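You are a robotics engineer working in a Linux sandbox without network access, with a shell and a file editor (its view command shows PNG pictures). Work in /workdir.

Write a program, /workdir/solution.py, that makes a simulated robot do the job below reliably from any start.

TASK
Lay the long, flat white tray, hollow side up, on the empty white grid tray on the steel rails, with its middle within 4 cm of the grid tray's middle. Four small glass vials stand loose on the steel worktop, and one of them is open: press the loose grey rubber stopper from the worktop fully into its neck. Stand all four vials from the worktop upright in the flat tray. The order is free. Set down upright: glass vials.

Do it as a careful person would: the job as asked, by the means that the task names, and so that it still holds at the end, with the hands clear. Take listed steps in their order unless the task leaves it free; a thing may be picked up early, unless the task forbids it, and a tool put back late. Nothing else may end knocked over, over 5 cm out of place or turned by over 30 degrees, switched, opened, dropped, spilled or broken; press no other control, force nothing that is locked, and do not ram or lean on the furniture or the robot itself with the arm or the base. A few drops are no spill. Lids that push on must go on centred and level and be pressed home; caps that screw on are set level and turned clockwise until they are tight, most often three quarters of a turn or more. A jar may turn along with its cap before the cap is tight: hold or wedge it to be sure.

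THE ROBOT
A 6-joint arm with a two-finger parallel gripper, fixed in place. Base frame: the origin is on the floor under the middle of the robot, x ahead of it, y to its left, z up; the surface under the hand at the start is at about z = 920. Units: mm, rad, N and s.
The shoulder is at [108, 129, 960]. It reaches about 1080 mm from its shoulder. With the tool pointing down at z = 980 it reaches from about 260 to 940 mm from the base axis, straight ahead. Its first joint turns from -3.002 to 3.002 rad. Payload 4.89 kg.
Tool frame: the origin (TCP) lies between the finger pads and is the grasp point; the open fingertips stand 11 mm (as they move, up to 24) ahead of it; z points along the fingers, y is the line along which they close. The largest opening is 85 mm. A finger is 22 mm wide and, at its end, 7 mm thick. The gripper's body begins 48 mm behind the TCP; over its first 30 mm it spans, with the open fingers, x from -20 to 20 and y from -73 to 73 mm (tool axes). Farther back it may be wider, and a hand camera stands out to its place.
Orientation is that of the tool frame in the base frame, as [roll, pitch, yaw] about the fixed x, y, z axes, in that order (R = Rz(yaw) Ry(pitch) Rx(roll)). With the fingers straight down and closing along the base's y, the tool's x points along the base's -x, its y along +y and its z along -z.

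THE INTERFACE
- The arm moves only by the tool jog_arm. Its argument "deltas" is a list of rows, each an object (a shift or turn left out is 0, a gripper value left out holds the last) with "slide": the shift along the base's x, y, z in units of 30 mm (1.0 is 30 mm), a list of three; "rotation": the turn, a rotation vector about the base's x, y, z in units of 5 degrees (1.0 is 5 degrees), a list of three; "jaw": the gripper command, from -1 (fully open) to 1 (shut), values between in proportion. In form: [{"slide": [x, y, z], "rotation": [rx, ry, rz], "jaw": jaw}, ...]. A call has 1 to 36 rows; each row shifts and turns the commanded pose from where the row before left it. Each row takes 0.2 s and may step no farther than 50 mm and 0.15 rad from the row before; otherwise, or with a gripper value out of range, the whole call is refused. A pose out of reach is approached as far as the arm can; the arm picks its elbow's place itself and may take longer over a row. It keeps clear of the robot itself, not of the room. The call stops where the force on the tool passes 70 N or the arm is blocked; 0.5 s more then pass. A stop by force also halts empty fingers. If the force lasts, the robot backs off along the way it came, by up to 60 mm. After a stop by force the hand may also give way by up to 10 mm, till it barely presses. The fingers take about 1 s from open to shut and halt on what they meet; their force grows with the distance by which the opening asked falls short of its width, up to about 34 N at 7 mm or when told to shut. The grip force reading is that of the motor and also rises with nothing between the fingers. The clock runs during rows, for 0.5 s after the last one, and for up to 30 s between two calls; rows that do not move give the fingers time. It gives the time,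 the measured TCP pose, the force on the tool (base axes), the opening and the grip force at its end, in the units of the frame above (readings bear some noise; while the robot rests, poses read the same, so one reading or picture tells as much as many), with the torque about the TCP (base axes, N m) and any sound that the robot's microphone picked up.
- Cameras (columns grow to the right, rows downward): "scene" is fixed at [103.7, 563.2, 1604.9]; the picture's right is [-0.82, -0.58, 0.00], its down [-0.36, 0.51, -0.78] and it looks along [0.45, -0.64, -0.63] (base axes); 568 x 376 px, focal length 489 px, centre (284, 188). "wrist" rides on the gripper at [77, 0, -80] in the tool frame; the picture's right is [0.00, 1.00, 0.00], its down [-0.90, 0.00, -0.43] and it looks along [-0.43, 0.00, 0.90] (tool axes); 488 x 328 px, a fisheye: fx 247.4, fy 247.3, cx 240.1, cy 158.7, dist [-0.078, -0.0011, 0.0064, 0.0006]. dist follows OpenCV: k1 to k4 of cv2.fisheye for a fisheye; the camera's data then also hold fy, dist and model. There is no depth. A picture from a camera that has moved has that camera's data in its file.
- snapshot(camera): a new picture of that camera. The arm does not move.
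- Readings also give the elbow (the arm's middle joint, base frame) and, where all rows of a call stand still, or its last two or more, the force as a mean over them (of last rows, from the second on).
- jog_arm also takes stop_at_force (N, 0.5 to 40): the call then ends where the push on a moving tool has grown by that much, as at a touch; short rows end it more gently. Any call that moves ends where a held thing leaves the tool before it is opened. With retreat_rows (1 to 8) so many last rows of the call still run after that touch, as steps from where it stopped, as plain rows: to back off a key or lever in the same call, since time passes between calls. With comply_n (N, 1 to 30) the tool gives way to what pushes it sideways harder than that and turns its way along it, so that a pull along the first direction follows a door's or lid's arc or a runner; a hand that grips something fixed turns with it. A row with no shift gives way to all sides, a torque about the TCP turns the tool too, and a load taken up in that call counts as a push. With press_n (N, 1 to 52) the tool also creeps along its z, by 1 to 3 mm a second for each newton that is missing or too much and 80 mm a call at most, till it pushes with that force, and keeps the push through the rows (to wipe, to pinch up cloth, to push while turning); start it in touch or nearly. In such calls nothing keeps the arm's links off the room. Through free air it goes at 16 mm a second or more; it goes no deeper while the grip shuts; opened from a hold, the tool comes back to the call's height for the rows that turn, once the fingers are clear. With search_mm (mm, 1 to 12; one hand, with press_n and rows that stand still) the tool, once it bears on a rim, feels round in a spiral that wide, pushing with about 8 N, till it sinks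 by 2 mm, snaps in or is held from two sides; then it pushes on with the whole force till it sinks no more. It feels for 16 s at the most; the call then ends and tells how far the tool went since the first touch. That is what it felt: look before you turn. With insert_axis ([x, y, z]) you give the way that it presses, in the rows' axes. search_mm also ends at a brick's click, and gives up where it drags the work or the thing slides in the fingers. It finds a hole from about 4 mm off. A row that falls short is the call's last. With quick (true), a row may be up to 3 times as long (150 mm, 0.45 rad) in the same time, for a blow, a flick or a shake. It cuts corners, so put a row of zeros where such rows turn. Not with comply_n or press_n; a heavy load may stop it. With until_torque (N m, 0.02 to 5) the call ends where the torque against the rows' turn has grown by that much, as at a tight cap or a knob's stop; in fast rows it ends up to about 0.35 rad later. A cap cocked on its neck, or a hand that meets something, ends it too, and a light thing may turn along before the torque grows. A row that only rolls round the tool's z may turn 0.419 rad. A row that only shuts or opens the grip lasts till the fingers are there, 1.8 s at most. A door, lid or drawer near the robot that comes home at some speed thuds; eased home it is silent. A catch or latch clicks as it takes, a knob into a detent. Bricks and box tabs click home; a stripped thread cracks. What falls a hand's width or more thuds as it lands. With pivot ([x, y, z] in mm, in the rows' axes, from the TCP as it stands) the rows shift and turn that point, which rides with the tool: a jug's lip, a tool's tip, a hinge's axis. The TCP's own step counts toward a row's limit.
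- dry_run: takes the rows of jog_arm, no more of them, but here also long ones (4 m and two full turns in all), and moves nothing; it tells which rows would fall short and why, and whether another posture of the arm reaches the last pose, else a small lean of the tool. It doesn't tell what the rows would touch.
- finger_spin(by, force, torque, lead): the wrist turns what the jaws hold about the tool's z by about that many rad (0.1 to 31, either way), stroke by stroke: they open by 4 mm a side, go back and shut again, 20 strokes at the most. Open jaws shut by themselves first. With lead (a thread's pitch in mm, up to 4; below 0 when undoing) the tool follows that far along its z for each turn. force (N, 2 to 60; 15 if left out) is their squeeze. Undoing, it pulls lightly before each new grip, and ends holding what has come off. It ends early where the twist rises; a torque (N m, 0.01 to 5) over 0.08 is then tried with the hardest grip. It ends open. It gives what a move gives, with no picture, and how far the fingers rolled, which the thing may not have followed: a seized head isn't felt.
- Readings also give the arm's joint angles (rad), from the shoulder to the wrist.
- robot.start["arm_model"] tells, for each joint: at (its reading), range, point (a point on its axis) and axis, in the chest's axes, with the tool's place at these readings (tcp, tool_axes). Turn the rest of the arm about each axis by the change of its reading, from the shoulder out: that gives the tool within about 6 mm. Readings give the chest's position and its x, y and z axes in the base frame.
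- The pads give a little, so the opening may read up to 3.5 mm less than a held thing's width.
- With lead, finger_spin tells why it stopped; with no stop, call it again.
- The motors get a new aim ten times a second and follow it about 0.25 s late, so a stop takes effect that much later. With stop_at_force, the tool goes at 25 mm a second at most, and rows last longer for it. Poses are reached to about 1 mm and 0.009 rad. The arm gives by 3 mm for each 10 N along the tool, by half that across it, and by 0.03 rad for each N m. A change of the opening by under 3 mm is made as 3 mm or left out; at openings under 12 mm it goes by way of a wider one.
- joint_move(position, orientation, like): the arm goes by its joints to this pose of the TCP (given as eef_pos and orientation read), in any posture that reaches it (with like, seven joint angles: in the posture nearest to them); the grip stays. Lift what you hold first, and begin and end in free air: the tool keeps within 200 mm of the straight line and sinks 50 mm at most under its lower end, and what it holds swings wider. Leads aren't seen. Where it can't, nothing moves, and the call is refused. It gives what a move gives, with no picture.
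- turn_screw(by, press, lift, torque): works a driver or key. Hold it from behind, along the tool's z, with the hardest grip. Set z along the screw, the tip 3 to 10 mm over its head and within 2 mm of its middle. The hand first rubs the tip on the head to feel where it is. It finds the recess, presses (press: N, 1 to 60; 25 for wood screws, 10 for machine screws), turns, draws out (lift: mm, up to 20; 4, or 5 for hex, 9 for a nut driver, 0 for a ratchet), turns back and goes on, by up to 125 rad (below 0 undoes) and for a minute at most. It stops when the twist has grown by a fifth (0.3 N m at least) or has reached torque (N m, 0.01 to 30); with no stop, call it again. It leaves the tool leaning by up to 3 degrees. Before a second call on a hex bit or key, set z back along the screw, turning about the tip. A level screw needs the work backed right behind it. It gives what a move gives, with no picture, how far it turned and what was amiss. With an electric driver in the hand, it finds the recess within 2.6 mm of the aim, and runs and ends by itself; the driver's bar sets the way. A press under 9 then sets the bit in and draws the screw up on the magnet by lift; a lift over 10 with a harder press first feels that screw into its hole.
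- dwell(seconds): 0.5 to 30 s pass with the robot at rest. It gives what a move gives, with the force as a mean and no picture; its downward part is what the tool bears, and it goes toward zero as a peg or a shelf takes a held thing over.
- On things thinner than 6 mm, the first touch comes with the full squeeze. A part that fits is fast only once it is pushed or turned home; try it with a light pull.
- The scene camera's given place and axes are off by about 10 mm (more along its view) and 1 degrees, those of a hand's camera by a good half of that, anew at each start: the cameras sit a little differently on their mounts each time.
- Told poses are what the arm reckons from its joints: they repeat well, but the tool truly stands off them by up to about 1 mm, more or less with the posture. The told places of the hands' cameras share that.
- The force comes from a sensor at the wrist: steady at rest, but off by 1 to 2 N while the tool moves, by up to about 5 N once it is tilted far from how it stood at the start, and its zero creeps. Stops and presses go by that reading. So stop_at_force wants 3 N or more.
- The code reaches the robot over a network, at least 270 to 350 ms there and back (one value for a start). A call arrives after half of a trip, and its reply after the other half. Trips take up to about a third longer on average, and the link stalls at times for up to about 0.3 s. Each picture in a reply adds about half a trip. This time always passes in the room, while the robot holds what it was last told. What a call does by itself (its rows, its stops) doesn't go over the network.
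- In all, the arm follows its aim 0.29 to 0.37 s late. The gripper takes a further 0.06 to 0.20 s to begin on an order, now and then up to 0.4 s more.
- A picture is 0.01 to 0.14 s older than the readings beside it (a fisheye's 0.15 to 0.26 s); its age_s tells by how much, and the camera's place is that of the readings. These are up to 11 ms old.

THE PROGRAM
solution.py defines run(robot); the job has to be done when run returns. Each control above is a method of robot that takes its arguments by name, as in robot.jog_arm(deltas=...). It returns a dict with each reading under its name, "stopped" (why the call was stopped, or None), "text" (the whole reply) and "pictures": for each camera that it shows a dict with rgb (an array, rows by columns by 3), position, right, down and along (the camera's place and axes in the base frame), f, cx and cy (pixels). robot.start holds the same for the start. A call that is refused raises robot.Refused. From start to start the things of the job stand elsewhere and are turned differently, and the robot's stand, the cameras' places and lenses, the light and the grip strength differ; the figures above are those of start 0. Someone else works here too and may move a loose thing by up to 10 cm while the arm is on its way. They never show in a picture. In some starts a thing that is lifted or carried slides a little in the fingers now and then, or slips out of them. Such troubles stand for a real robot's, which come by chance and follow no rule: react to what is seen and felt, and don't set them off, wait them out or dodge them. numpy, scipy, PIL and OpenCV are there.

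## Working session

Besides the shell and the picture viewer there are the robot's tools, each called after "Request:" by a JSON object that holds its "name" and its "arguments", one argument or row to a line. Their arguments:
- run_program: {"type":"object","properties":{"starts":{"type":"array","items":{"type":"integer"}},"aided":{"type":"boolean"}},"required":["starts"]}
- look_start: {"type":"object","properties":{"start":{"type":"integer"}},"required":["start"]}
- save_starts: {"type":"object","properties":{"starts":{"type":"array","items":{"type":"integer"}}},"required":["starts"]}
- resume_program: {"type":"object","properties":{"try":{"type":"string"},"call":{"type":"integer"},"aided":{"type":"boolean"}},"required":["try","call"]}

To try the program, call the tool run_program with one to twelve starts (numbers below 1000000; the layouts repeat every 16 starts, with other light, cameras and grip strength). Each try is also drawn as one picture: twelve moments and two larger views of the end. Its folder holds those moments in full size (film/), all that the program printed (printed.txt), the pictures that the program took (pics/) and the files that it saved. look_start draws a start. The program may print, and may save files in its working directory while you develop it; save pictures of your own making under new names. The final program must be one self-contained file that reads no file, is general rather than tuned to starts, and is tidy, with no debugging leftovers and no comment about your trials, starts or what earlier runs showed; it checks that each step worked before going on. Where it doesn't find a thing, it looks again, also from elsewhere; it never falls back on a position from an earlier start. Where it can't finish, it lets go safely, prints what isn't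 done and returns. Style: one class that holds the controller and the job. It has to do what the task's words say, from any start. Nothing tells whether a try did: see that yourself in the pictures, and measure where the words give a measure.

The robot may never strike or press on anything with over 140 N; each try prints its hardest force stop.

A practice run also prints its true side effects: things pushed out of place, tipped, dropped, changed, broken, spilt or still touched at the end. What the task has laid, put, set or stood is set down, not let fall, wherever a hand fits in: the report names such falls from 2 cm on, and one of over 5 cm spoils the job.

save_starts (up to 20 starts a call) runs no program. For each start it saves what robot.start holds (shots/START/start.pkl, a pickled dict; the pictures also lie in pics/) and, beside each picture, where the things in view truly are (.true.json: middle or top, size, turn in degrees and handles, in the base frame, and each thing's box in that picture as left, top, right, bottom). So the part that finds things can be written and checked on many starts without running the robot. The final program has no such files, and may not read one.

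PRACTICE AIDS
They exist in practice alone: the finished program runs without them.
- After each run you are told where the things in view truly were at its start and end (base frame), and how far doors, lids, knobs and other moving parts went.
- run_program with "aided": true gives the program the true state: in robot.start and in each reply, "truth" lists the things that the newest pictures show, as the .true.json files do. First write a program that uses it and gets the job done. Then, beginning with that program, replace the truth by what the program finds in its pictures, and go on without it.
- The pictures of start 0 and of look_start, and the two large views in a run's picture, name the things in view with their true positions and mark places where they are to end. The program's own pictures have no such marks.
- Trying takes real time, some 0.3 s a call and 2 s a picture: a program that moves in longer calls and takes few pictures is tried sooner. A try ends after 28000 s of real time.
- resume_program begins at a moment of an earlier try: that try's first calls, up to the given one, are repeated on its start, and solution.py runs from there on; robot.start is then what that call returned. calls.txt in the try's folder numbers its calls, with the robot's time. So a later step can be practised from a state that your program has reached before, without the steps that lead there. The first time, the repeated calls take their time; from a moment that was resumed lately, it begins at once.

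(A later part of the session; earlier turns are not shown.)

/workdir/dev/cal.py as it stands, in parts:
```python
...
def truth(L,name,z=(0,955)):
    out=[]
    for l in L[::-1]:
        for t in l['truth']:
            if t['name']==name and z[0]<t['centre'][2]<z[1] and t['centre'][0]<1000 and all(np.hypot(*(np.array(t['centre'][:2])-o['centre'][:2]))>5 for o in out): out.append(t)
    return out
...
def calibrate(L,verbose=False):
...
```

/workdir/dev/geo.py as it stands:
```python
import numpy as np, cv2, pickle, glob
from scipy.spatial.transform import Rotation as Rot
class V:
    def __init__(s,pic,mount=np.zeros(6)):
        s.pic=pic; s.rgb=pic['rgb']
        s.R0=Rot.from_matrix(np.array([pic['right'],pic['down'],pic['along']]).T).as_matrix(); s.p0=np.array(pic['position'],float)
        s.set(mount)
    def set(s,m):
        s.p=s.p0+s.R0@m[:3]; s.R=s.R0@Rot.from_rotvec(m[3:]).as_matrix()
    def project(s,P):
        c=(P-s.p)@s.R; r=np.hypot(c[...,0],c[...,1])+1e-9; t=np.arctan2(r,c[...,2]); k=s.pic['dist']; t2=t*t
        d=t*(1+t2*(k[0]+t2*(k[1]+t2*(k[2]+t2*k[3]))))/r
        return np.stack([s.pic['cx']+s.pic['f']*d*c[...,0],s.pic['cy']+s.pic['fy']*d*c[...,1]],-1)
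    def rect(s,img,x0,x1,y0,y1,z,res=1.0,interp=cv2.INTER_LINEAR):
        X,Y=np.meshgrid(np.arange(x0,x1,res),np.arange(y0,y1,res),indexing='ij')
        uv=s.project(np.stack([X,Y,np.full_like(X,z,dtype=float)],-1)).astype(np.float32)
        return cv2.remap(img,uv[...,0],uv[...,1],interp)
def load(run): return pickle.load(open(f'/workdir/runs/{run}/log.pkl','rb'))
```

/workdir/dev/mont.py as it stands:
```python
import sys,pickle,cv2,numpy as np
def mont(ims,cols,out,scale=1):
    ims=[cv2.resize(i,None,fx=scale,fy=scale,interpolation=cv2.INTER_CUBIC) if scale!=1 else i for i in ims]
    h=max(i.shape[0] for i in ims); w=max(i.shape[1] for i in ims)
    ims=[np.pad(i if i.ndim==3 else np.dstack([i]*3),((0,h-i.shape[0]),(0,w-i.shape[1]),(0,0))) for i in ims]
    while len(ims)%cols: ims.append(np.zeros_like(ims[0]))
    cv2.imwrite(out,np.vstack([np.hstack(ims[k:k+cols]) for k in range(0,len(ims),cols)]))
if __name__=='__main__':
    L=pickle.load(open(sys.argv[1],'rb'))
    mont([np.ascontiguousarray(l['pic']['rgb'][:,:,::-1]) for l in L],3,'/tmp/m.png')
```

View /tmp/m.png

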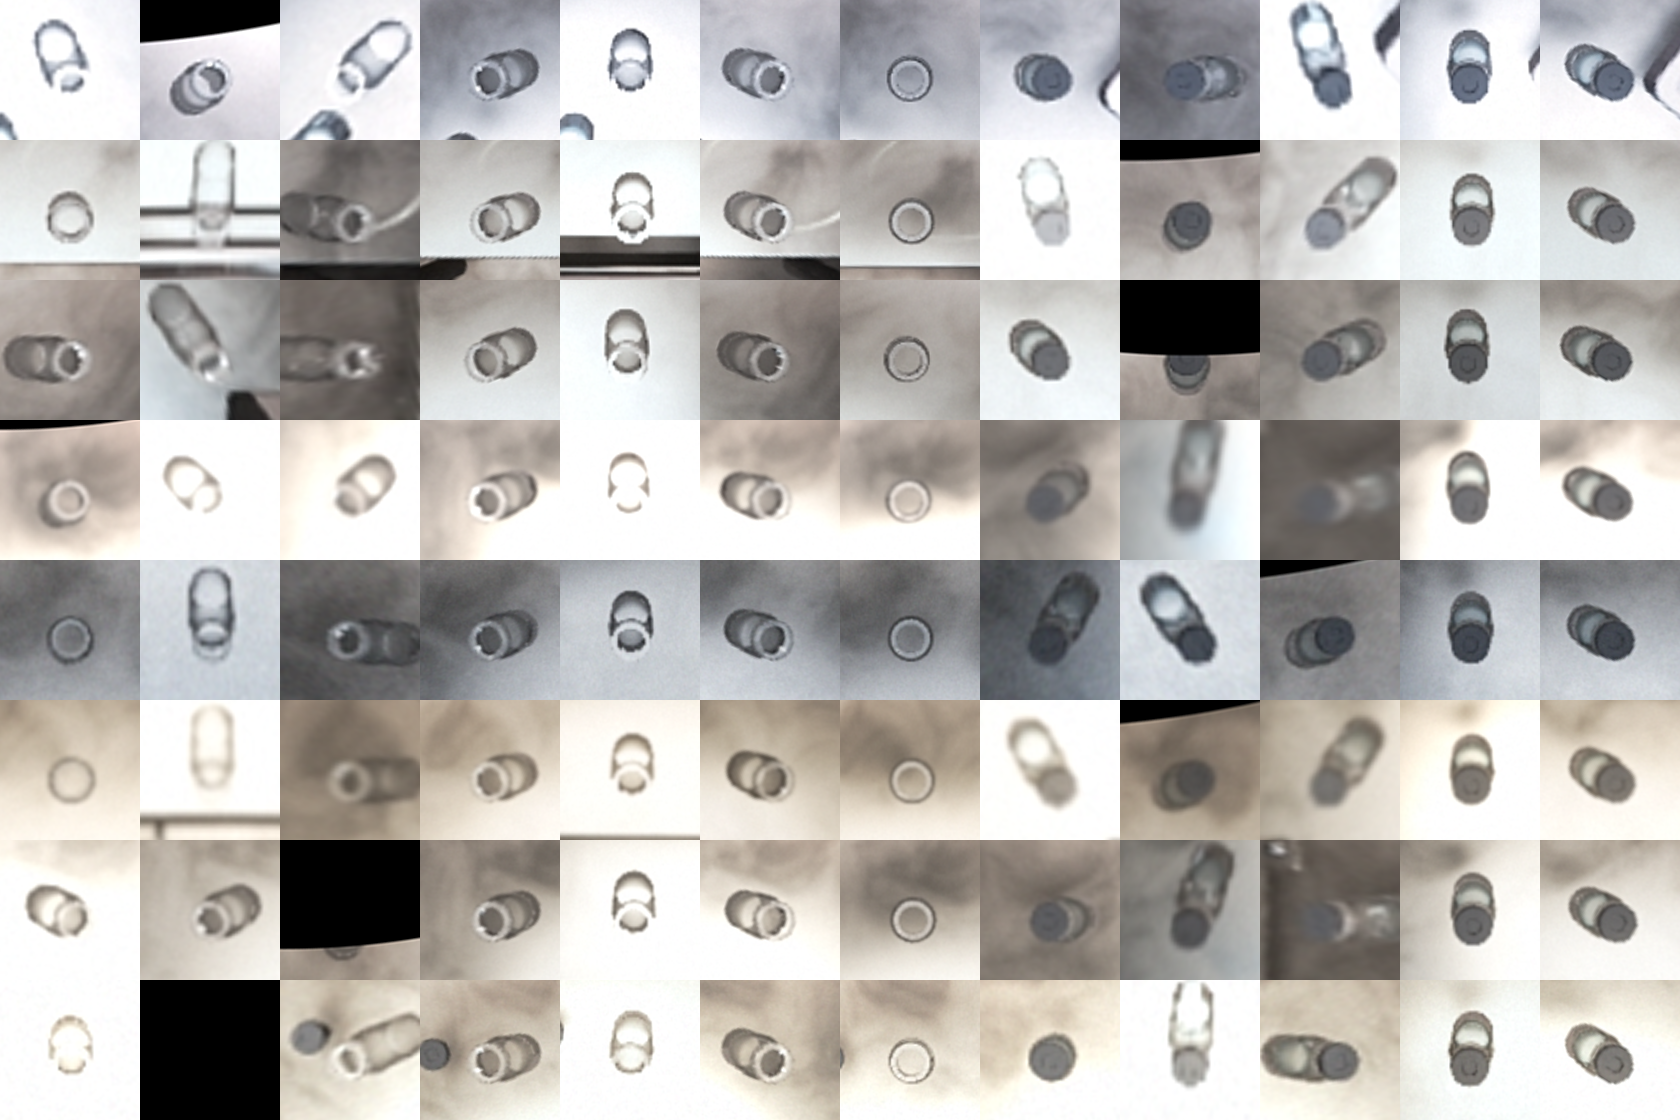

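```bash
cd /workdir/dev; cat > meas.py <<'EOF'
from cal import *
out=[]
def rot(v,c,a,z,hx,hy,res=.5):
    U,W=np.meshgrid(np.arange(-hx,hx,res),np.arange(-hy,hy,res))
    P=np.stack([c[0]+U*np.cos(a)-W*np.sin(a),c[1]+U*np.sin(a)+W*np.cos(a),np.full_like(U,z)],-1)
    uv=v.project(P).astype(np.float32); return cv2.remap(v.rgb,uv[...,0],uv[...,1],cv2.INTER_CUBIC)[:,:,::-1].copy()
for s in (0,7,9):
    L=load(f'006_start{s}'); m=calibrate(L)
    t=truth(L,'flat white tray')[0]
    for l in L:
        if l['tag']=='tray':
            im=rot(V(l['pic'],m),t['centre'],np.radians(t['yaw']),936,190,65); out.append(im)
            g=im.mean(2); p=g[:,200:560].mean(1); d=np.gradient(p); 
            from scipy.signal import find_peaks
            print(s,[(round(i*.5-65,1),int(d[i])) for i in find_peaks(abs(d),height=2)[0]])
            p=g[100:160].mean(0); d=np.gradient(p); print('  len',[(round(i*.5-190,1),int(d[i])) for i in find_peaks(abs(d),height=2)[0]])
mont(out,2,'/tmp/a.png')
out=[]
for s in (0,9,15):
    L=load(f'006_start{s}'); m=calibrate(L)
    t=truth(L,'central grid tray')[0]
    l=[l for l in L if l['tag']=='grid'][0]
    im=rot(V(l['pic'],m),t['centre'],0,948,126.5,126.5); out.append(im)
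    c=cv2.HoughCircles(cv2.cvtColor(im,cv2.COLOR_BGR2GRAY),cv2.HOUGH_GRADIENT,1,50,param1=40,param2=18,minRadius=24,maxRadius=32)[0]
    print(len(c),np.sort(c[:,0]*.5-126.5).round(0),np.sort(c[:,1]*.5-126.5).round(0),c[:,2].mean()*.5)
mont(out,3,'/tmp/b.png')
a=cv2.imread('/tmp/a.png');b=cv2.imread('/tmp/b.png'); w=min(a.shape[1],b.shape[1]); cv2.imwrite('/tmp/m.png',np.vstack([a[:,:w],b[:,:w]]))
EOF
python3 meas.py | sed 's/np.float64//g'
```

```text
0 [((-46.0), 3), ((-37.0), -14), ((-34.5), 14), ((-25.5), -17), ((-23.5), 16), ((24.5), -5), ((27.0), 5), ((35.5), -4), ((38.0), 6), ((47.5), -30), ((50.5), 2)]
  len [((-167.0), -2), ((-164.0), 14), ((-152.5), -11), ((-148.5), 4), ((-146.0), 10), ((-136.0), -16), ((-131.5), 9), ((-130.5), 10), ((133.0), 7), ((134.5), -101)]
0 [((-46.5), 4), ((-36.5), -14), ((-33.0), 14), ((-24.0), -21), ((-21.0), 15), ((27.0), -3), ((29.0), 4), ((38.0), 3), ((47.5), -35), ((51.5), 2), ((55.0), 3)]
  len [((-161.0), 3), ((-150.5), -11), ((-146.5), 12), ((-137.5), -10), ((-133.0), 10), ((134.0), -11), ((138.5), 9), ((148.0), -12), ((152.5), 10)]
7 [((-47.0), 2), ((-36.5), -15), ((-34.0), 13), ((-25.5), -14), ((-23.0), 14), ((25.0), -2), ((27.0), 2), ((36.0), -2), ((38.0), 2), ((48.0), -11)]
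  len [((-173.5), 10), ((-172.0), 10), ((-167.5), -9), ((-163.5), 16), ((-152.0), -10), ((-146.5), 9), ((-137.0), -12), ((-135.5), -9), ((-131.5), 13), ((-130.5), 12), ((131.5), -3), ((132.5), 6), ((134.0), -88)]
7 [((-46.5), 15), ((22.5), -2), ((35.5), -2), ((37.5), 2), ((49.5), -21)]
  len [((-175.0), 13), ((-168.5), -14), ((-163.5), 23), ((-151.5), -8), ((-148.5), 8), ((-137.0), -8), ((-134.5), 8), ((133.5), -8), ((137.5), 7), ((147.0), -6), ((151.0), 10)]
9 [((-47.0), 16), ((-37.5), -9), ((-35.0), 6), ((-26.5), -8), ((-24.0), 7), ((24.0), -13), ((26.5), 13), ((35.0), -11), ((38.0), 12), ((46.5), -7)]
  len [((-125.5), 79), ((130.5), -9), ((136.0), 6), ((137.0), 6), ((146.5), -7), ((152.0), 8), ((153.5), 6), ((162.5), -12), ((169.5), -11), ((177.5), 2), ((179.5), 2), ((182.0), 2), ((183.5), 2), ((186.0), 2), ((188.5), 3)]
9 [((-47.0), 21), ((-37.5), -5), ((-28.0), -5), ((-26.5), 3), ((21.0), -19), ((25.0), 13), ((27.5), -2), ((33.5), -15), ((37.0), 16), ((47.0), -8)]
  len [((-163.5), 9), ((-153.5), -11), ((-149.0), 12), ((-139.5), -14), ((-134.5), 14), ((132.0), -11), ((137.0), 9), ((146.0), -10), ((150.5), 9), ((160.5), -31), ((164.0), 14), ((171.0), -8), ((181.0), 3), ((186.0), 3), ((189.0), 2)]
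30 [-74. -73. -73. -73. -73. -72. -37. -37. -36. -36. -36. -36.  -0.   0.
   0.   0.   1.   1.  37.  37.  38.  38.  38.  39.  74.  74.  74.  74.
  74.  75.] [-82. -82. -82. -81. -81. -50. -50. -49. -49. -49. -17. -17. -16. -16.
 -15.  16.  16.  16.  16.  17.  49.  49.  49.  49.  49.  82.  82.  82.
  82.  83.] 13.9
30 [-74. -73. -73. -73. -73. -73. -37. -37. -37. -37. -36. -36.  -0.  -0.
  -0.  -0.  -0.  -0.  36.  36.  36.  36.  36.  37.  73.  73.  73.  73.
  73.  74.] [-82. -81. -81. -80. -80. -49. -48. -48. -48. -48. -16. -16. -16. -15.
 -15.  17.  17.  17.  17.  18.  49.  49.  49.  49.  50.  81.  82.  82.
  82.  82.] 14.078334
30 [-72. -72. -72. -72. -72. -71. -36. -36. -35. -35. -35. -34.   0.   1.
   1.   1.   1.   1.  37.  37.  37.  38.  38.  38.  73.  73.  73.  74.
  74.  75.] [-81. -81. -80. -80. -80. -49. -48. -48. -48. -48. -16. -16. -16. -16.
 -15.  15.  16.  16.  17.  17.  48.  49.  49.  49.  51.  81.  82.  82.
  82.  82.] 13.510833
```

View /tmp/m.png

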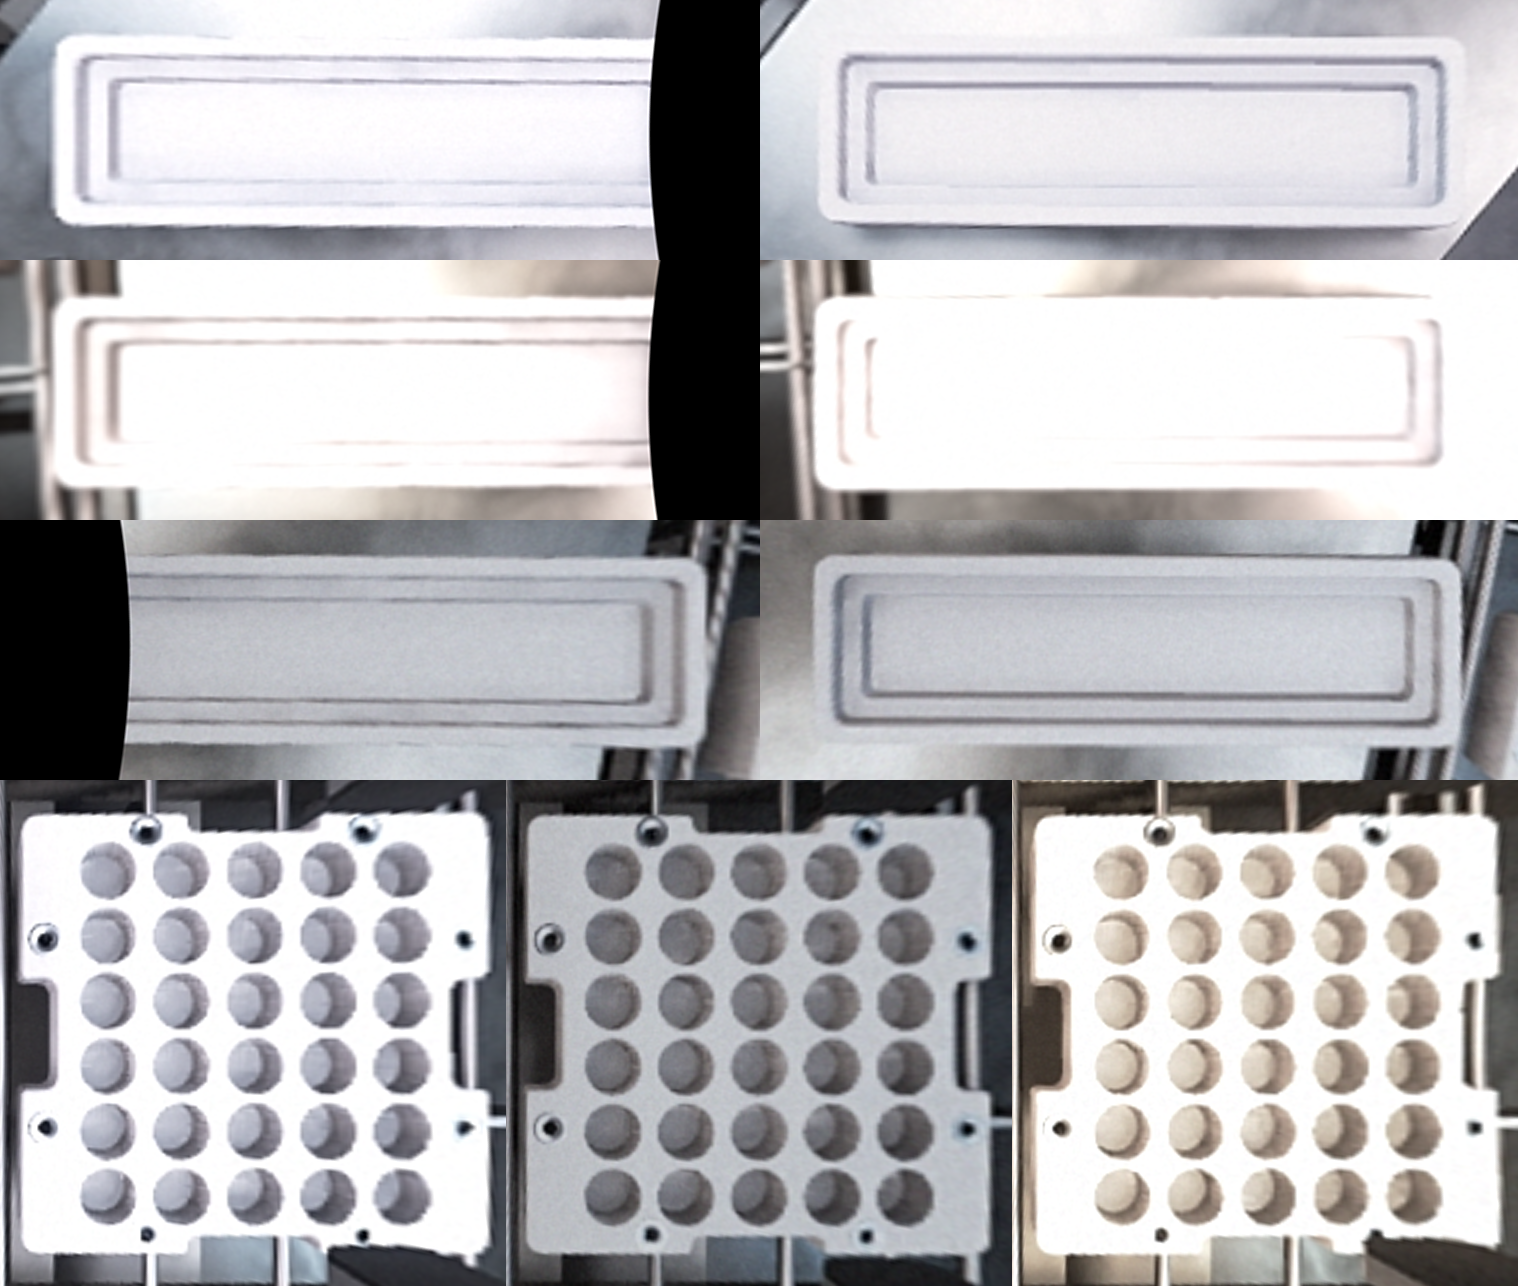

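```bash
cd /workdir/dev
cat > vis.py <<'EOF'
import cv2, numpy as np
from types import SimpleNamespace
from scipy.spatial.transform import Rotation
from scipy.optimize import least_squares

def arc(radius, height, angles, part):
    a=np.radians(angles)
    return [(radius*np.cos(t),radius*np.sin(t),height,np.cos(t),np.sin(t),part) for t in a]
NEAR,FAR,LEFT,RIGHT=range(4)
STOPPER=np.array(arc(9.5,7.5,[135,158,180,202,225],NEAR)+arc(9.5,10,[-45,-22,0,22,45],FAR)+arc(9.5,8.5,[68,90,112],LEFT)+arc(9.5,8.5,[-68,-90,-112],RIGHT))
VIAL=np.array(arc(12,1.5,[130,155,180,205,230],NEAR)+arc(9.7,49,[-45,-22,0,22,45],FAR)
  +sum([arc(12.4,h,[90],LEFT)+arc(12.4,h,[-90],RIGHT) for h in (4,13,22,31)],[])+arc(12.4,33,[65],LEFT)+arc(12.4,33,[-65],RIGHT))
def lattice(centre,half,step):
    half=np.broadcast_to(half,2)
    x,y=[c+step*np.arange(-round(h/step),round(h/step)+1) for c,h in zip(centre,half)]
    return np.stack(np.meshgrid(x,y,indexing='ij'),-1)
def at(xy,z):
    xy=np.asarray(xy,float)
    return np.concatenate([xy,np.broadcast_to(z,xy.shape[:-1])[...,None]],-1)
class Vis:
    def __init__(s): s.mount=np.zeros(6)
    def view(s,pic,holding=False):
        grey=cv2.cvtColor(pic['rgb'],cv2.COLOR_RGB2GRAY).astype(np.float32)
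        rows,cols=np.indices(grey.shape); u=np.abs(cols-pic['cx']); v=rows-pic['cy']
        seen=(np.hypot(u,v)<242)&(v<135)&((v<32)|(u<62)|(u>125+1.3*(v-32)))
        if holding: seen&=v<28
        return SimpleNamespace(lens=pic,light=np.where(seen,np.log(grey+15),np.nan).astype(np.float32),place=np.array(pic['position'],float),
            axes=Rotation.from_matrix(np.array([pic['right'],pic['down'],pic['along']]).T).as_matrix())
    def eye(s,v): return v.place+v.axes@s.mount[:3]
    def project(s,v,P):
        R=v.axes@Rotation.from_rotvec(s.mount[3:]).as_matrix()
        c=((P-s.eye(v))@R).astype(np.float32) if P.size>3000 else (P-s.eye(v))@R
        r=np.hypot(c[...,0],c[...,1])+1e-6; t=np.arctan2(r,c[...,2]); k=[float(x) for x in v.lens['dist']]; t2=t*t
        d=t*(1+t2*(k[0]+t2*(k[1]+t2*(k[2]+t2*k[3]))))/r
        return np.stack([v.lens['cx']+v.lens['f']*d*c[...,0],v.lens['cy']+v.lens['fy']*d*c[...,1]],-1)
    def sample(s,v,P,img=None):
        uv=s.project(v,P).astype(np.float32); shape=uv.shape[:-1]; uv=uv.reshape(-1,2)
        n=len(uv); uv=np.resize(uv,(n//1024+1,1024,2))
        return cv2.remap(v.light if img is None else img,uv,None,cv2.INTER_LINEAR,borderMode=cv2.BORDER_CONSTANT,borderValue=np.nan).ravel()[:n].reshape(shape)
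    def evidence(s,views,outline,spots,floor,gap,tau=0.12):
        flat=spots.reshape(-1,2); total=np.zeros((len(flat),4)); weight=np.zeros((len(flat),4))
        parts=np.eye(4)[outline[:,5].astype(int)]; parts/=parts.sum(0)
        for v in views:
            eye=s.eye(v); away=flat-eye[:2]; dist=np.linalg.norm(away,axis=1)+1e-6
            slope=dist/(eye[2]-floor); use=slope<1.0
            if not use.any(): continue
            d=(away[use]/dist[use,None])[:,None]; t=d[...,::-1]*[-1,1]
            edge=flat[use,None]+outline[:,0,None]*d+outline[:,1,None]*t; n=outline[:,3,None]*d+outline[:,4,None]*t
            z=floor+outline[:,2]
            step=s.sample(v,at(edge+gap*n,z))-s.sample(v,at(edge-gap*n,z))
            ok=np.isfinite(step); w=(1-slope[use,None]**2)
            total[use]+=w*(np.tanh(np.nan_to_num(step)/tau)@parts); weight[use]+=w*(ok@parts)
        m=total/(weight+0.3)
        return m.reshape(spots.shape[:-1]+(4,))
EOF
cat > ev1.py <<'EOF'
from cal import calibrate, truth, load
from vis import *
import time,sys
def peaks(S,spots,n,sep=20):
    S=S.copy(); out=[]
    for k in range(n):
        i=np.unravel_index(S.argmax(),S.shape); out.append((spots[i],S[i],i)); S[np.linalg.norm(spots-spots[i],axis=-1)<sep]=-9
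    return out
def comb(m):
    srt=np.sort(m,-1); return 0.4*srt[...,0]+0.4*srt[...,1]+0.1*srt[...,2]+0.1*srt[...,3]
if __name__=='__main__':
  for s in (0,2,6,7,9,11,12,15):
    L=load(f'006_start{s}'); Z=Vis(); m=calibrate(L)
    vs=[Z.view(l['pic']) for l in L if l['tag'] in 'ABG']
    spots=lattice((550,30),(260,690),2.5)
    for name,o,T,cal in (('stopU',STOPPER,truth(L,'rubber stopper'),0),('stop',STOPPER,truth(L,'rubber stopper'),1),('vial',VIAL,truth(L,'glass vial')+truth(L,'stoppered vial'),1)):
        Z.mount=m*cal
        t=time.time(); M=Z.evidence(vs,o,spots,920,2.0); S=comb(M); txt=''
        for p,sc,i in peaks(S,spots,len(T)+3):
            d=min(np.hypot(*(p-t_['centre'][:2])) for t_ in T)
            txt+=f' {sc:.2f}'+('*' if d<10 else f'({p[0]:.0f},{p[1]:.0f})')
        print(s,name,txt,round(time.time()-t,1))
EOF
python3 ev1.py
```

```text
0 stopU  0.73* 0.49(715,538) 0.48(782,518) 0.45(720,-358) 1.2
0 stop  0.84* 0.51(772,515) 0.46(795,525) 0.44(718,338) 1.2
0 vial  0.89* 0.76* 0.70* 0.61* 0.41(755,-108) 0.40(710,335) 0.39(710,-450) 1.4
2 stopU  0.87* 0.49(655,-550) 0.48(528,-572) 0.47(712,-568) 1.1
2 stop  0.84* 0.51(658,-548) 0.51(752,520) 0.48(530,-570) 1.1
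2 vial  0.88* 0.87* 0.76* 0.60* 0.39(660,345) 0.38(658,-445) 0.38(660,-545) 0.38(658,-605) 0.36(660,522) 0.36(660,-95) 0.34(658,602) 0.34(660,-182) 0.34(295,340) 1.5
6 stopU  0.92* 0.59(755,-438) 0.54(762,-208) 0.53(765,-70) 1.1
6 stop  0.92* 0.59(755,-445) 0.53(762,-80) 0.51(758,-222) 1.1
6 vial  0.89* 0.85* 0.74* 0.39(425,-468) 0.38* 0.37(805,240) 0.37(795,-142) 1.4
7 stopU  0.73(762,-72) 0.73* 0.68(760,-440) 0.64(760,-198) 1.0
7 stop  0.87* 0.74(762,-78) 0.68(762,-215) 0.67(758,-445) 1.0
7 vial  0.83* 0.74* 0.56* 0.43(808,508) 0.41* 0.41(808,240) 0.39(808,-348) 1.4
9 stopU  0.86* 0.57(555,-598) 0.54(742,558) 0.53(708,535) 1.1
9 stop  0.83* 0.55(562,-595) 0.54(668,568) 0.51(610,-598) 1.0
9 vial  0.90* 0.89* 0.79* 0.43(618,-602) 0.42(422,-580) 0.41(658,-570) 0.40(705,-60) 0.39(658,-618) 0.38(730,538) 0.38(658,-512) 0.38(402,-38) 0.37(742,-158) 0.37(660,555) 1.3
11 stopU  0.75* 0.60(660,-580) 0.56(290,130) 0.55(655,500) 1.1
11 stop  0.84* 0.60(670,-588) 0.56(670,-178) 0.56(668,500) 1.1
11 vial  0.90* 0.86* 0.83* 0.52(660,-482) 0.51(660,225) 0.50(660,495) 0.50(658,-565) 0.46(660,-122) 0.45(660,325) 0.44(660,-590) 0.44(738,-495) 0.43(660,-275) 0.43(660,-528) 1.4
12 stopU  0.83* 0.54(785,522) 0.54(712,-320) 0.50(490,-520) 1.1
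12 stop  0.87* 0.54(495,-518) 0.54(778,518) 0.50(710,542) 1.1
12 vial  0.88* 0.60* 0.57* 0.49* 0.49(748,-110) 0.42(710,335) 0.39(755,-140) 1.4
15 stopU  0.71* 0.50(720,332) 0.48(778,512) 0.47(720,275) 1.1
15 stop  0.75* 0.60(718,338) 0.48(718,375) 0.48(768,515) 1.0
15 vial  0.84* 0.79* 0.79* 0.42(710,275) 0.40(710,335) 0.40(765,508) 0.39(755,-138) 1.4
```

```bash
cd /workdir/dev; python3 - <<'EOF'
src=open('vis.py').read()
a=src.index('def arc'); b=src.index('def lattice')
src=src[:a]+'''def outline(sections, far, sides, near):
    """sections (radius,height); rows: radius,height,angle,part"""
    rows=[(*far,a,0) for a in (-44,-22,0,22,44)]+[(*near,a,1) for a in (136,158,180,202,224)]
    rows+=[(r,h,sign*a,part) for r,h,a in sides for sign,part in ((1,2),(-1,3))]
    return SimpleNamespace(sections=sections,rows=np.array(rows,float))
STOPPER=outline([(9.5,10),(9.5,7),(6,1)],(9.5,10),[(9.5,8.5,a) for a in (68,90,112)],(9.5,7))
VIAL=outline([(12.4,33),(9.7,49)],(12.4,33),[(12.4,33,65),(12.4,31,88),(12.4,22,92),(12.4,13,92),(12.4,3,98),(12.2,2,117)],(12,1.5))
'''+src[b:src.index('    def evidence')]+'''    def contrast(s,v,shape,flat,floor,gap):
        eye=s.eye(v); away=flat-eye[:2]; dist=np.linalg.norm(away,axis=1,keepdims=True)+1e-6; H=eye[2]-floor
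        r,h,ang,part=shape.rows.T; c,sn=np.cos(np.radians(ang)),np.sin(np.radians(ang))
        k=H/(H-h); mid=dist*k; reach=r*k+0*dist
        for r2,h2 in shape.sections:
            k2=H/(H-h2); lead=dist*k2-mid; room=(r2*k2)**2-(lead*sn)**2
            reach=np.maximum(reach,np.where(room>0,lead*c+np.sqrt(np.abs(room)),0))
        d=(away/dist)[:,None]; n=c[:,None]*d+sn[:,None]*d[...,::-1]*[-1,1]
        edge=eye[:2]+mid[...,None]*d+reach[...,None]*n
        return s.sample(v,at(edge+gap*n,floor))-s.sample(v,at(edge-gap*n,floor))
    def evidence(s,views,shape,spots,floor,gap,tau=0.12):
        flat=spots.reshape(-1,2); total=np.zeros((len(flat),4)); weight=np.zeros((len(flat),4))
        parts=np.eye(4)[shape.rows[:,3].astype(int)]; parts/=parts.sum(0)
        for v in views:
            eye=s.eye(v); slope=np.linalg.norm(flat-eye[:2],axis=1)/(eye[2]-floor); use=slope<1.0
            if not use.any(): continue
            step=s.contrast(v,shape,flat[use],floor,gap)
            ok=np.isfinite(step); w=(1-slope[use,None]**2)
            total[use]+=w*(np.tanh(np.nan_to_num(step)/tau)@parts); weight[use]+=w*(ok@parts)
        m=total/(weight+0.3)
        return m.reshape(spots.shape[:-1]+(4,))
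    def dullest(s,views,spots,z):
        return np.fmin.reduce([s.sample(v,at(spots,z)) for v in views])
'''
open('vis.py','w').write(src)
EOF
cat > ev1.py <<'EOF'
from cal import calibrate, truth, load
from vis import *
from mont import mont
import time,sys
from scipy import ndimage
def peaks(S,spots,n,sep=20):
    S=S.copy(); out=[]
    for k in range(n):
        i=np.unravel_index(S.argmax(),S.shape); out.append((spots[i],S[i],i)); S[np.linalg.norm(spots-spots[i],axis=-1)<sep]=-9
    return out
def comb(m):
    return np.sort(m,-1)@[.25,.45,.2,.1]
if __name__=='__main__':
  ims=[]
  for s in (0,2,6,7,9,11,12,15):
    L=load(f'006_start{s}'); Z=Vis(); m=calibrate(L)
    vs=[Z.view(l['pic']) for l in L if l['tag'] in 'ABG']
    spots=lattice((550,30),(260,690),2.5)
    D=np.nan_to_num(Z.dullest(vs,spots,920)); Dm=ndimage.median_filter(D,11); level=np.median(D[70:140,100:-100])
    mask=Dm>level-0.35
    mask=ndimage.binary_opening(mask,np.ones((25,25)))
    mask=ndimage.binary_erosion(ndimage.binary_closing(mask,np.ones((15,15))),iterations=4)
    for name,o,T,cal in (('stopU',STOPPER,truth(L,'rubber stopper'),0),('stop',STOPPER,truth(L,'rubber stopper'),1),('vial',VIAL,truth(L,'glass vial')+truth(L,'stoppered vial'),1)):
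        Z.mount=m*cal
        t=time.time(); M=Z.evidence(vs,o,spots,920,1.8); S=comb(M)*mask; txt=''
        for p,sc,i in peaks(S,spots,len(T)+2):
            d=min(np.hypot(*(p-t_['centre'][:2])) for t_ in T)
            txt+=f' {sc:.2f}'+('*' if d<10 else f'({p[0]:.0f},{p[1]:.0f})')
        print(s,name,txt,round(time.time()-t,1))
    ims.append(np.dstack([np.clip(S*400,0,255),np.clip(S*400,0,255),np.exp(D)*(.5+.4*mask)]).astype(np.uint8))
  mont(ims,2,'/tmp/m.png')
EOF
python3 ev1.py
```

```text
0 stopU  0.76* 0.41(585,-568) 0.36(625,-570) 1.4
0 stop  0.87* 0.41(580,-570) 0.36(400,-612) 1.2
0 vial  0.89* 0.73* 0.71* 0.70* 0.26(660,-578) 0.26(645,-555) 1.7
2 stopU  0.87* 0.51(528,-572) 0.38(568,-575) 1.2
2 stop  0.86* 0.49(530,-570) 0.39(502,-572) 1.3
2 vial  0.86* 0.86* 0.77* 0.68* 0.34(742,-78) 0.32(745,-142) 0.28(745,-175) 0.28(745,-108) 0.26(462,-580) 0.26(422,-442) 0.26(340,-450) 0.25(505,-578) 1.6
6 stopU  0.91* 0.45(628,-562) 0.42(515,-398) 1.3
6 stop  0.91* 0.45(628,-570) 0.39(390,148) 1.3
6 vial  0.88* 0.83* 0.76* 0.44* 0.37(388,152) 0.35(425,-468) 1.5
7 stopU  0.73* 0.49(660,-488) 0.48(448,-338) 1.2
7 stop  0.84* 0.51(660,-495) 0.49(448,-345) 1.2
7 vial  0.82* 0.74* 0.55* 0.47* 0.32(388,255) 0.30(525,205) 1.6
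9 stopU  0.85* 0.45(390,-45) 0.44(612,-522) 1.2
9 stop  0.85* 0.42(398,-45) 0.42(605,-522) 1.3
9 vial  0.90* 0.88* 0.76* 0.47* 0.40(742,-125) 0.40(742,-155) 0.38(742,-90) 0.35(688,-162) 0.35(425,-585) 0.35(402,-40) 0.35(778,-92) 0.32(608,-588) 1.6
11 stopU  0.74* 0.46(428,-315) 0.40(330,-628) 1.4
11 stop  0.84* 0.46(700,-258) 0.46(438,-315) 1.2
11 vial  0.88* 0.84* 0.82* 0.58* 0.40(745,-92) 0.38(745,-125) 0.33(745,-158) 0.31(625,645) 0.30(422,-590) 0.29(442,662) 0.27(780,-125) 0.26(780,-92) 1.7
12 stopU  0.82* 0.52(490,-520) 0.50(575,-572) 1.3
12 stop  0.86* 0.54(495,-518) 0.47(580,-568) 1.2
12 vial  0.88* 0.67* 0.58* 0.49* 0.27(340,520) 0.25(570,-578) 1.6
15 stopU  0.73* 0.41(580,-575) 0.39(622,-575) 1.2
15 stop  0.80* 0.43(578,400) 0.41(655,-570) 1.2
15 vial  0.83* 0.80* 0.77* 0.51* 0.31(340,-132) 0.31(340,215) 1.5
```

View /tmp/m.png

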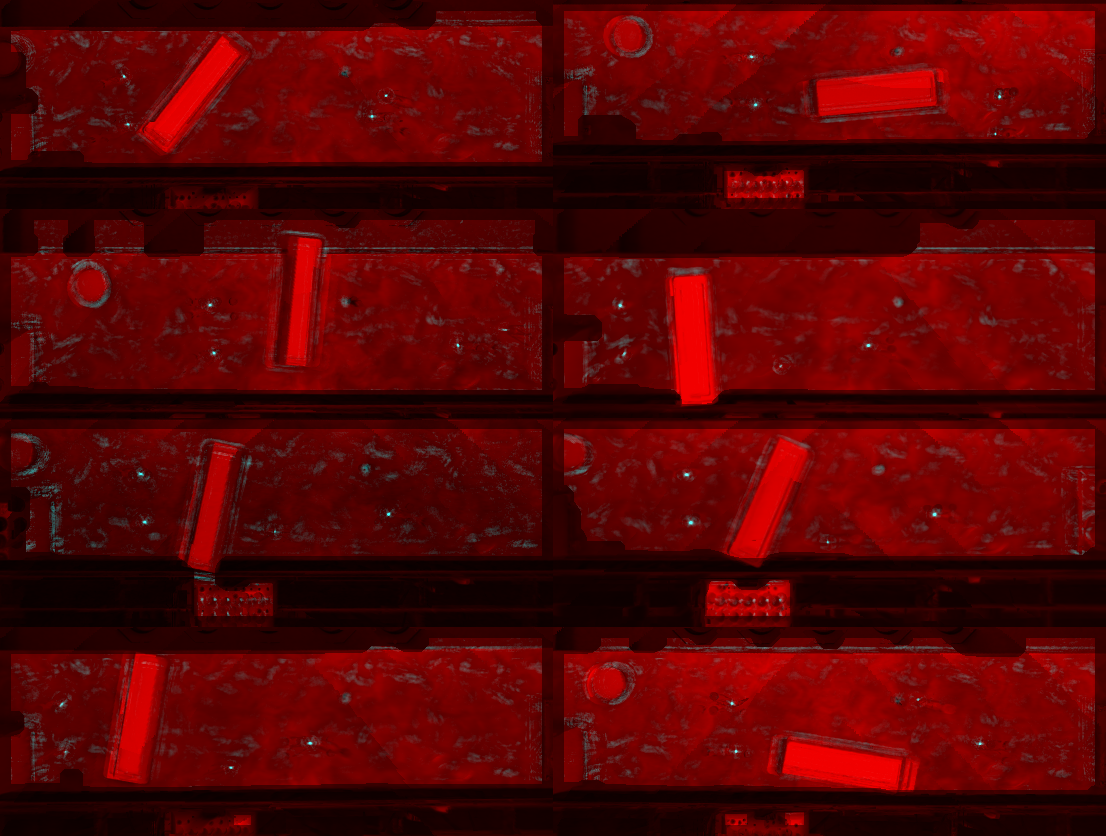

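```bash
cd /workdir/dev; cat >> vis.py <<'EOF'
    def refine(s,views,shape,xy,floor,gap=1.2,tau=0.25):
        for half,step in ((3,.6),(.6,.15)):
            spots=lattice(xy,half,step); S=cv2.GaussianBlur(s.evidence(views,shape,spots,floor,gap,tau).mean(-1),(3,3),0,borderType=cv2.BORDER_REPLICATE)
            xy=spots[np.unravel_index(S.argmax(),S.shape)]
        return xy
    def plan(s,size,marks,res):
        pass
def drawing(kind,spots):
    u,v=np.abs(spots[...,0]),np.abs(spots[...,1])
    if kind=='tray':
        body=np.maximum(u-161,v-47)<0
        marks=(np.abs(np.maximum(u-149.5,v-36))<1.7)|(np.abs(np.maximum(u-136,v-25))<1.7)
    else:
        body=np.maximum(u-116,v-110)<0
        marks=(np.hypot((u+18.3)%36.6-18.3,v%32.6-16.3)<14)&(u<91)&(v<97)
    return body,marks
def detail(img,res):
    ok=np.isfinite(img).astype(np.float32); x=np.nan_to_num(img)
    return (x-cv2.GaussianBlur(x,(0,0),4/res)/(cv2.GaussianBlur(ok,(0,0),4/res)+1e-6))*ok
def match(Z,views,kind,z,centre,half,res,angles,dbg=None):
    span=184 if kind=='tray' else 180
    spots=lattice(centre,np.add(half,span),res); n=round(span/res)
    maps=np.array([Z.sample(v,at(spots,z)) for v in views])
    w=np.array([np.isfinite(m)/(1+(np.linalg.norm(spots-Z.eye(v)[:2],axis=-1)/(Z.eye(v)[2]-z))**2)**2 for m,v in zip(maps,views)])
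    fine=((np.array([np.tanh(detail(m,res)/0.04) for m in maps])*w).sum(0)/(w.sum(0)+0.1)).astype(np.float32)
    dull=np.fmin.reduce(maps); white=np.nanpercentile(dull,99); dull=np.nan_to_num(np.clip((dull-white)/0.5+1,0,1),nan=.5).astype(np.float32)
    if dbg is not None: dbg+= [fine*127+127,dull*255]
    best=(-9,)
    local=lattice((0,0),span,res)
    for a in angles:
        body,marks=drawing(kind,local@[[np.cos(a),-np.sin(a)],[np.sin(a),np.cos(a)]])
        T=detail((body*(1-marks*(1.0))).astype(np.float32)+(~body)*np.float32(.6),res); T/=np.abs(T).sum()
        S=cv2.matchTemplate(fine,T,cv2.TM_CCORR); W=cv2.matchTemplate(dull,(body/body.sum()).astype(np.float32),cv2.TM_CCORR)
        C=S*W
        i=np.unravel_index(C.argmax(),C.shape)
        if C[i]>best[0]: best=(C[i],spots[i[0]+n,i[1]+n],a,S[i],W[i],C)
    return best
EOF
cat > ev2.py <<'EOF'
from ev1 import *
np.set_printoptions(suppress=True,precision=1,linewidth=200)
def wrap(a,p): return (a+p/2)%p-p/2
for s in (0,2,6,7,9,11,12,15):
    L=load(f'006_start{s}'); Z=Vis(); Z.mount=calibrate(L)
    G=lambda tag,c=None:[Z.view(l['pic']) for l in L if l['tag'] in tag and (c is None or np.hypot(*(np.array(l['pos'][:2])-c))<75)]
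    c=np.array(truth(L,'glass vial')[0]['centre'][:2]); vs=G(['open'])
    ref=Z.refine(vs,VIAL,c,920)
    def lid(vs,c):
        a=np.arange(16)*np.pi/8; n=np.c_[np.cos(a),np.sin(a)]
        return ' '.join('%.2f/%.2f'%(np.nanmedian(Z.sample(v,at(c+8*n,969)))-np.nanmedian(Z.sample(v,at(c+19*n,969))),np.nanstd(Z.sample(v,at(c+np.r_[8*n,5.5*n,3*n],969.5)))) for v in vs)
    print(s,'open',ref-c,[Z.refine([v],VIAL,c,920)-ref for v in vs],'sc',[round(comb(Z.evidence([v],VIAL,ref[None],920,1.4))[0],2) for v in vs],lid(vs,ref))
    for t in truth(L,'stoppered vial')[:1]:
        c=np.array(t['centre'][:2]); vs=G(['vial'],c); ref=Z.refine(vs,VIAL,c,920)
        print('   st',ref-c,[Z.refine([v],VIAL,c,920)-ref for v in vs],'sc',[round(comb(Z.evidence([v],VIAL,ref[None],920,1.4))[0],2) for v in vs],lid(vs,ref))
    sv=G(['A','B','G'])
    for kind,name,z,cen,half,ang,tag in (('tray','flat white tray',933,(550,0),(200,560),np.radians(np.arange(-90,90,1.5)),'tray'),('grid','central grid tray',948,(850,0),(200,500),np.radians(np.arange(-12,13,2)),'grid')):
        t=truth(L,name)[0]; t0=time.time()
        b=match(Z,sv,kind,z,cen,half,2,ang); t1=time.time()-t0
        C=b[5].copy(); i=np.unravel_index(C.argmax(),C.shape); C[max(0,i[0]-3):i[0]+4,max(0,i[1]-3):i[1]+4]=0
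        b2=match(Z,G([tag]),kind,z,b[1],(12,12),1,b[2]+np.radians(np.arange(-3,3.1,.5)))
        C2=b2[5].copy(); i=np.unravel_index(C2.argmax(),C2.shape); C2[max(0,i[0]-6):i[0]+7,max(0,i[1]-6):i[1]+7]=0
        print('   ',kind,'%.2f (S %.2f W %.2f second %.2f)'%(b[0],b[3],b[4],C.max()),b[1]-t['centre'][:2],round(wrap(np.degrees(b[2])-t['yaw'],90),1),'t',round(t1,1),'| close %.2f (S %.2f W %.2f, %.2f)'%(b2[0],b2[3],b2[4],C2.max()),b2[1]-t['centre'][:2],round(wrap(np.degrees(b2[2])-t['yaw'],90),1))
EOF
python3 ev2.py 2>&1 | sed 's/np.float64//g; s/array//g'
```

```text
0 open [-0.5 -0.1] [([-0.1,  0. ]), ([-0.3,  0. ]), ([-0.1,  0.8]), ([ 0.3, -0.3])] sc [(0.54), (0.55), (0.5), (0.77)] 0.13/0.30 -0.00/0.29 0.02/0.26 0.06/0.08
   st [-0.6 -0.5] [([ 0.1, -0.1]), ([0. , 0.5])] sc [(0.75), (0.75)] -0.80/0.06 -0.72/0.08
    tray 0.21 (S 0.27 W 0.76 second 0.18) [0. 0.] 0.0 t 1.2 | close 0.32 (S 0.41 W 0.79, 0.29) [0. 0.] 0.5
    grid 0.27 (S 0.52 W 0.51 second 0.19) [0. 0.] 0.0 t 0.3 | close 0.34 (S 0.56 W 0.61, 0.05) [1. 0.] 0.0
2 open [0.8 0.8] [([0. , 0.3]), ([1.1, 0.2]), ([-0.1,  0.5]), ([ 0.1, -0.3])] sc [(0.71), (0.37), (0.52), (0.76)] -0.07/0.25 0.26/0.28 0.16/0.26 0.11/0.11
   st [0.8 0.8] [([0.1, 0. ]), ([-0.1, -0.3])] sc [(0.75), (0.75)] -0.67/0.07 -0.69/0.05
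    tray 0.20 (S 0.24 W 0.83 second 0.17) [2. 0.] -0.5 t 1.1 | close 0.34 (S 0.41 W 0.83, 0.27) [1. 1.] 0.0
    grid 0.28 (S 0.51 W 0.54 second 0.21) [2. 0.] 0.0 t 0.3 | close 0.34 (S 0.52 W 0.65, 0.03) [1. 1.] 0.0
6 open [ 0.3 -1.2] [([-0.2, -0.6]), ([ 0.1, -0.3]), ([-0. ,  0.3]), ([0. , 0.1])] sc [(0.67), (0.57), (0.44), (0.76)] -0.05/0.25 -0.04/0.29 0.21/0.27 0.02/0.08
   st [-0.8 -1.4] [([-0.2,  0. ]), ([ 0.1, -0.1])] sc [(0.75), (0.75)] -0.84/0.05 -0.74/0.05
    tray 0.16 (S 0.21 W 0.73 second 0.14) [ 1. -2.] 0.5 t 1.0 | close 0.30 (S 0.40 W 0.76, 0.27) [-1. -1.] 0.0
    grid 0.29 (S 0.55 W 0.52 second 0.20) [ 0. -2.] 0.0 t 0.3 | close 0.33 (S 0.61 W 0.53, 0.04) [ 0. -1.] 0.0
7 open [ 0.6 -0.6] [([ 0.1, -0.9]), ([1.2, 0. ]), ([-0.9,  0. ]), ([0., 0.])] sc [(0.36), (0.43), (0.56), (0.55)] 0.16/0.25 0.00/0.10 -0.07/0.22 0.05/0.06
   st [-0.3 -0.8] [([ 0.3, -0.2]), ([-0. ,  0.1])] sc [(0.75), (0.75)] -0.74/0.04 -0.77/0.07
    tray 0.13 (S 0.14 W 0.92 second 0.12) [ 1. -1.] 0.5 t 1.0 | close 0.25 (S 0.27 W 0.93, 0.20) [ 1. -1.] 0.0
    grid 0.17 (S 0.23 W 0.72 second 0.12) [-2.  0.] 0.0 t 0.3 | close 0.28 (S 0.41 W 0.69, 0.05) [0. 0.] 0.0
9 open [-0.6  0. ] [([ 0.3, -1.2]), ([-1.5,  0. ]), ([0. , 0.6]), ([-0.1,  0. ])] sc [(0.32), (0.45), (0.69), (0.77)] 0.27/0.26 0.05/0.37 0.05/0.29 0.15/0.12
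   st [-0.9  0.1] [([0.3, 0. ]), ([-0.2,  0. ])] sc [(0.75), (0.75)] -0.94/0.05 -0.90/0.05
    tray 0.19 (S 0.28 W 0.66 second 0.15) [1. 0.] 0.0 t 1.0 | close 0.29 (S 0.44 W 0.65, 0.26) [-2.  1.] 0.5
    grid 0.27 (S 0.63 W 0.44 second 0.20) [0. 2.] 0.0 t 0.3 | close 0.23 (S 0.64 W 0.36, 0.03) [0. 1.] 0.0
11 open [0.  0.6] [([ 0.3, -0.6]), ([-0.1,  0.1]), ([0. , 0.4]), ([0., 0.])] sc [(0.48), (0.51), (0.66), (0.64)] 0.11/0.18 -0.01/0.17 -0.09/0.21 0.12/0.10
   st [0.3 0.6] [([0.1, 0. ]), ([0.1, 0.3])] sc [(0.75), (0.75)] -0.70/0.05 -0.68/0.06
    tray 0.16 (S 0.19 W 0.82 second 0.13) [2. 0.] 0.5 t 1.0 | close 0.29 (S 0.38 W 0.75, 0.24) [1. 1.] 0.0
    grid 0.28 (S 0.51 W 0.55 second 0.21) [0. 2.] 0.0 t 0.4 | close 0.30 (S 0.55 W 0.54, 0.03) [1. 2.] 0.0
12 open [-0.1  1.2] [([ 0.3, -0.5]), ([-0.8,  0.4]), ([-0.3, -0.3]), ([0.1, 0. ])] sc [(0.38), (0.5), (0.69), (0.74)] 0.12/0.26 -0.00/0.23 -0.11/0.24 0.17/0.14
   st [0.1 1.3] [([0.2, 0. ]), ([0. , 0.2])] sc [(0.75), (0.75)] -0.76/0.06 -0.78/0.08
    tray 0.20 (S 0.24 W 0.83 second 0.16) [2. 1.] -0.5 t 1.1 | close 0.31 (S 0.41 W 0.75, 0.26) [0. 2.] 0.0
    grid 0.31 (S 0.53 W 0.58 second 0.21) [0. 2.] 0.0 t 0.3 | close 0.29 (S 0.59 W 0.50, 0.02) [0. 2.] 0.0
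15 open [ 0.9 -0.2] [([ 0. , -0.3]), ([-0.3,  0.2]), ([-0.1,  0.6]), ([0.2, 0. ])] sc [(0.47), (0.52), (0.46), (0.73)] 0.08/0.23 -0.02/0.14 0.07/0.27 0.04/0.05
   st [ 0.3 -0.2] [([ 0.3, -0.2]), ([0., 0.])] sc [(0.74), (0.75)] -0.73/0.08 -0.70/0.08
    tray 0.17 (S 0.19 W 0.88 second 0.16) [0. 0.] 0.0 t 1.0 | close 0.34 (S 0.38 W 0.89, 0.26) [1. 0.] 0.0
    grid 0.23 (S 0.44 W 0.54 second 0.17) [0. 0.] 0.0 t 0.3 | close 0.32 (S 0.51 W 0.63, 0.05) [1. 0.] 0.0
```

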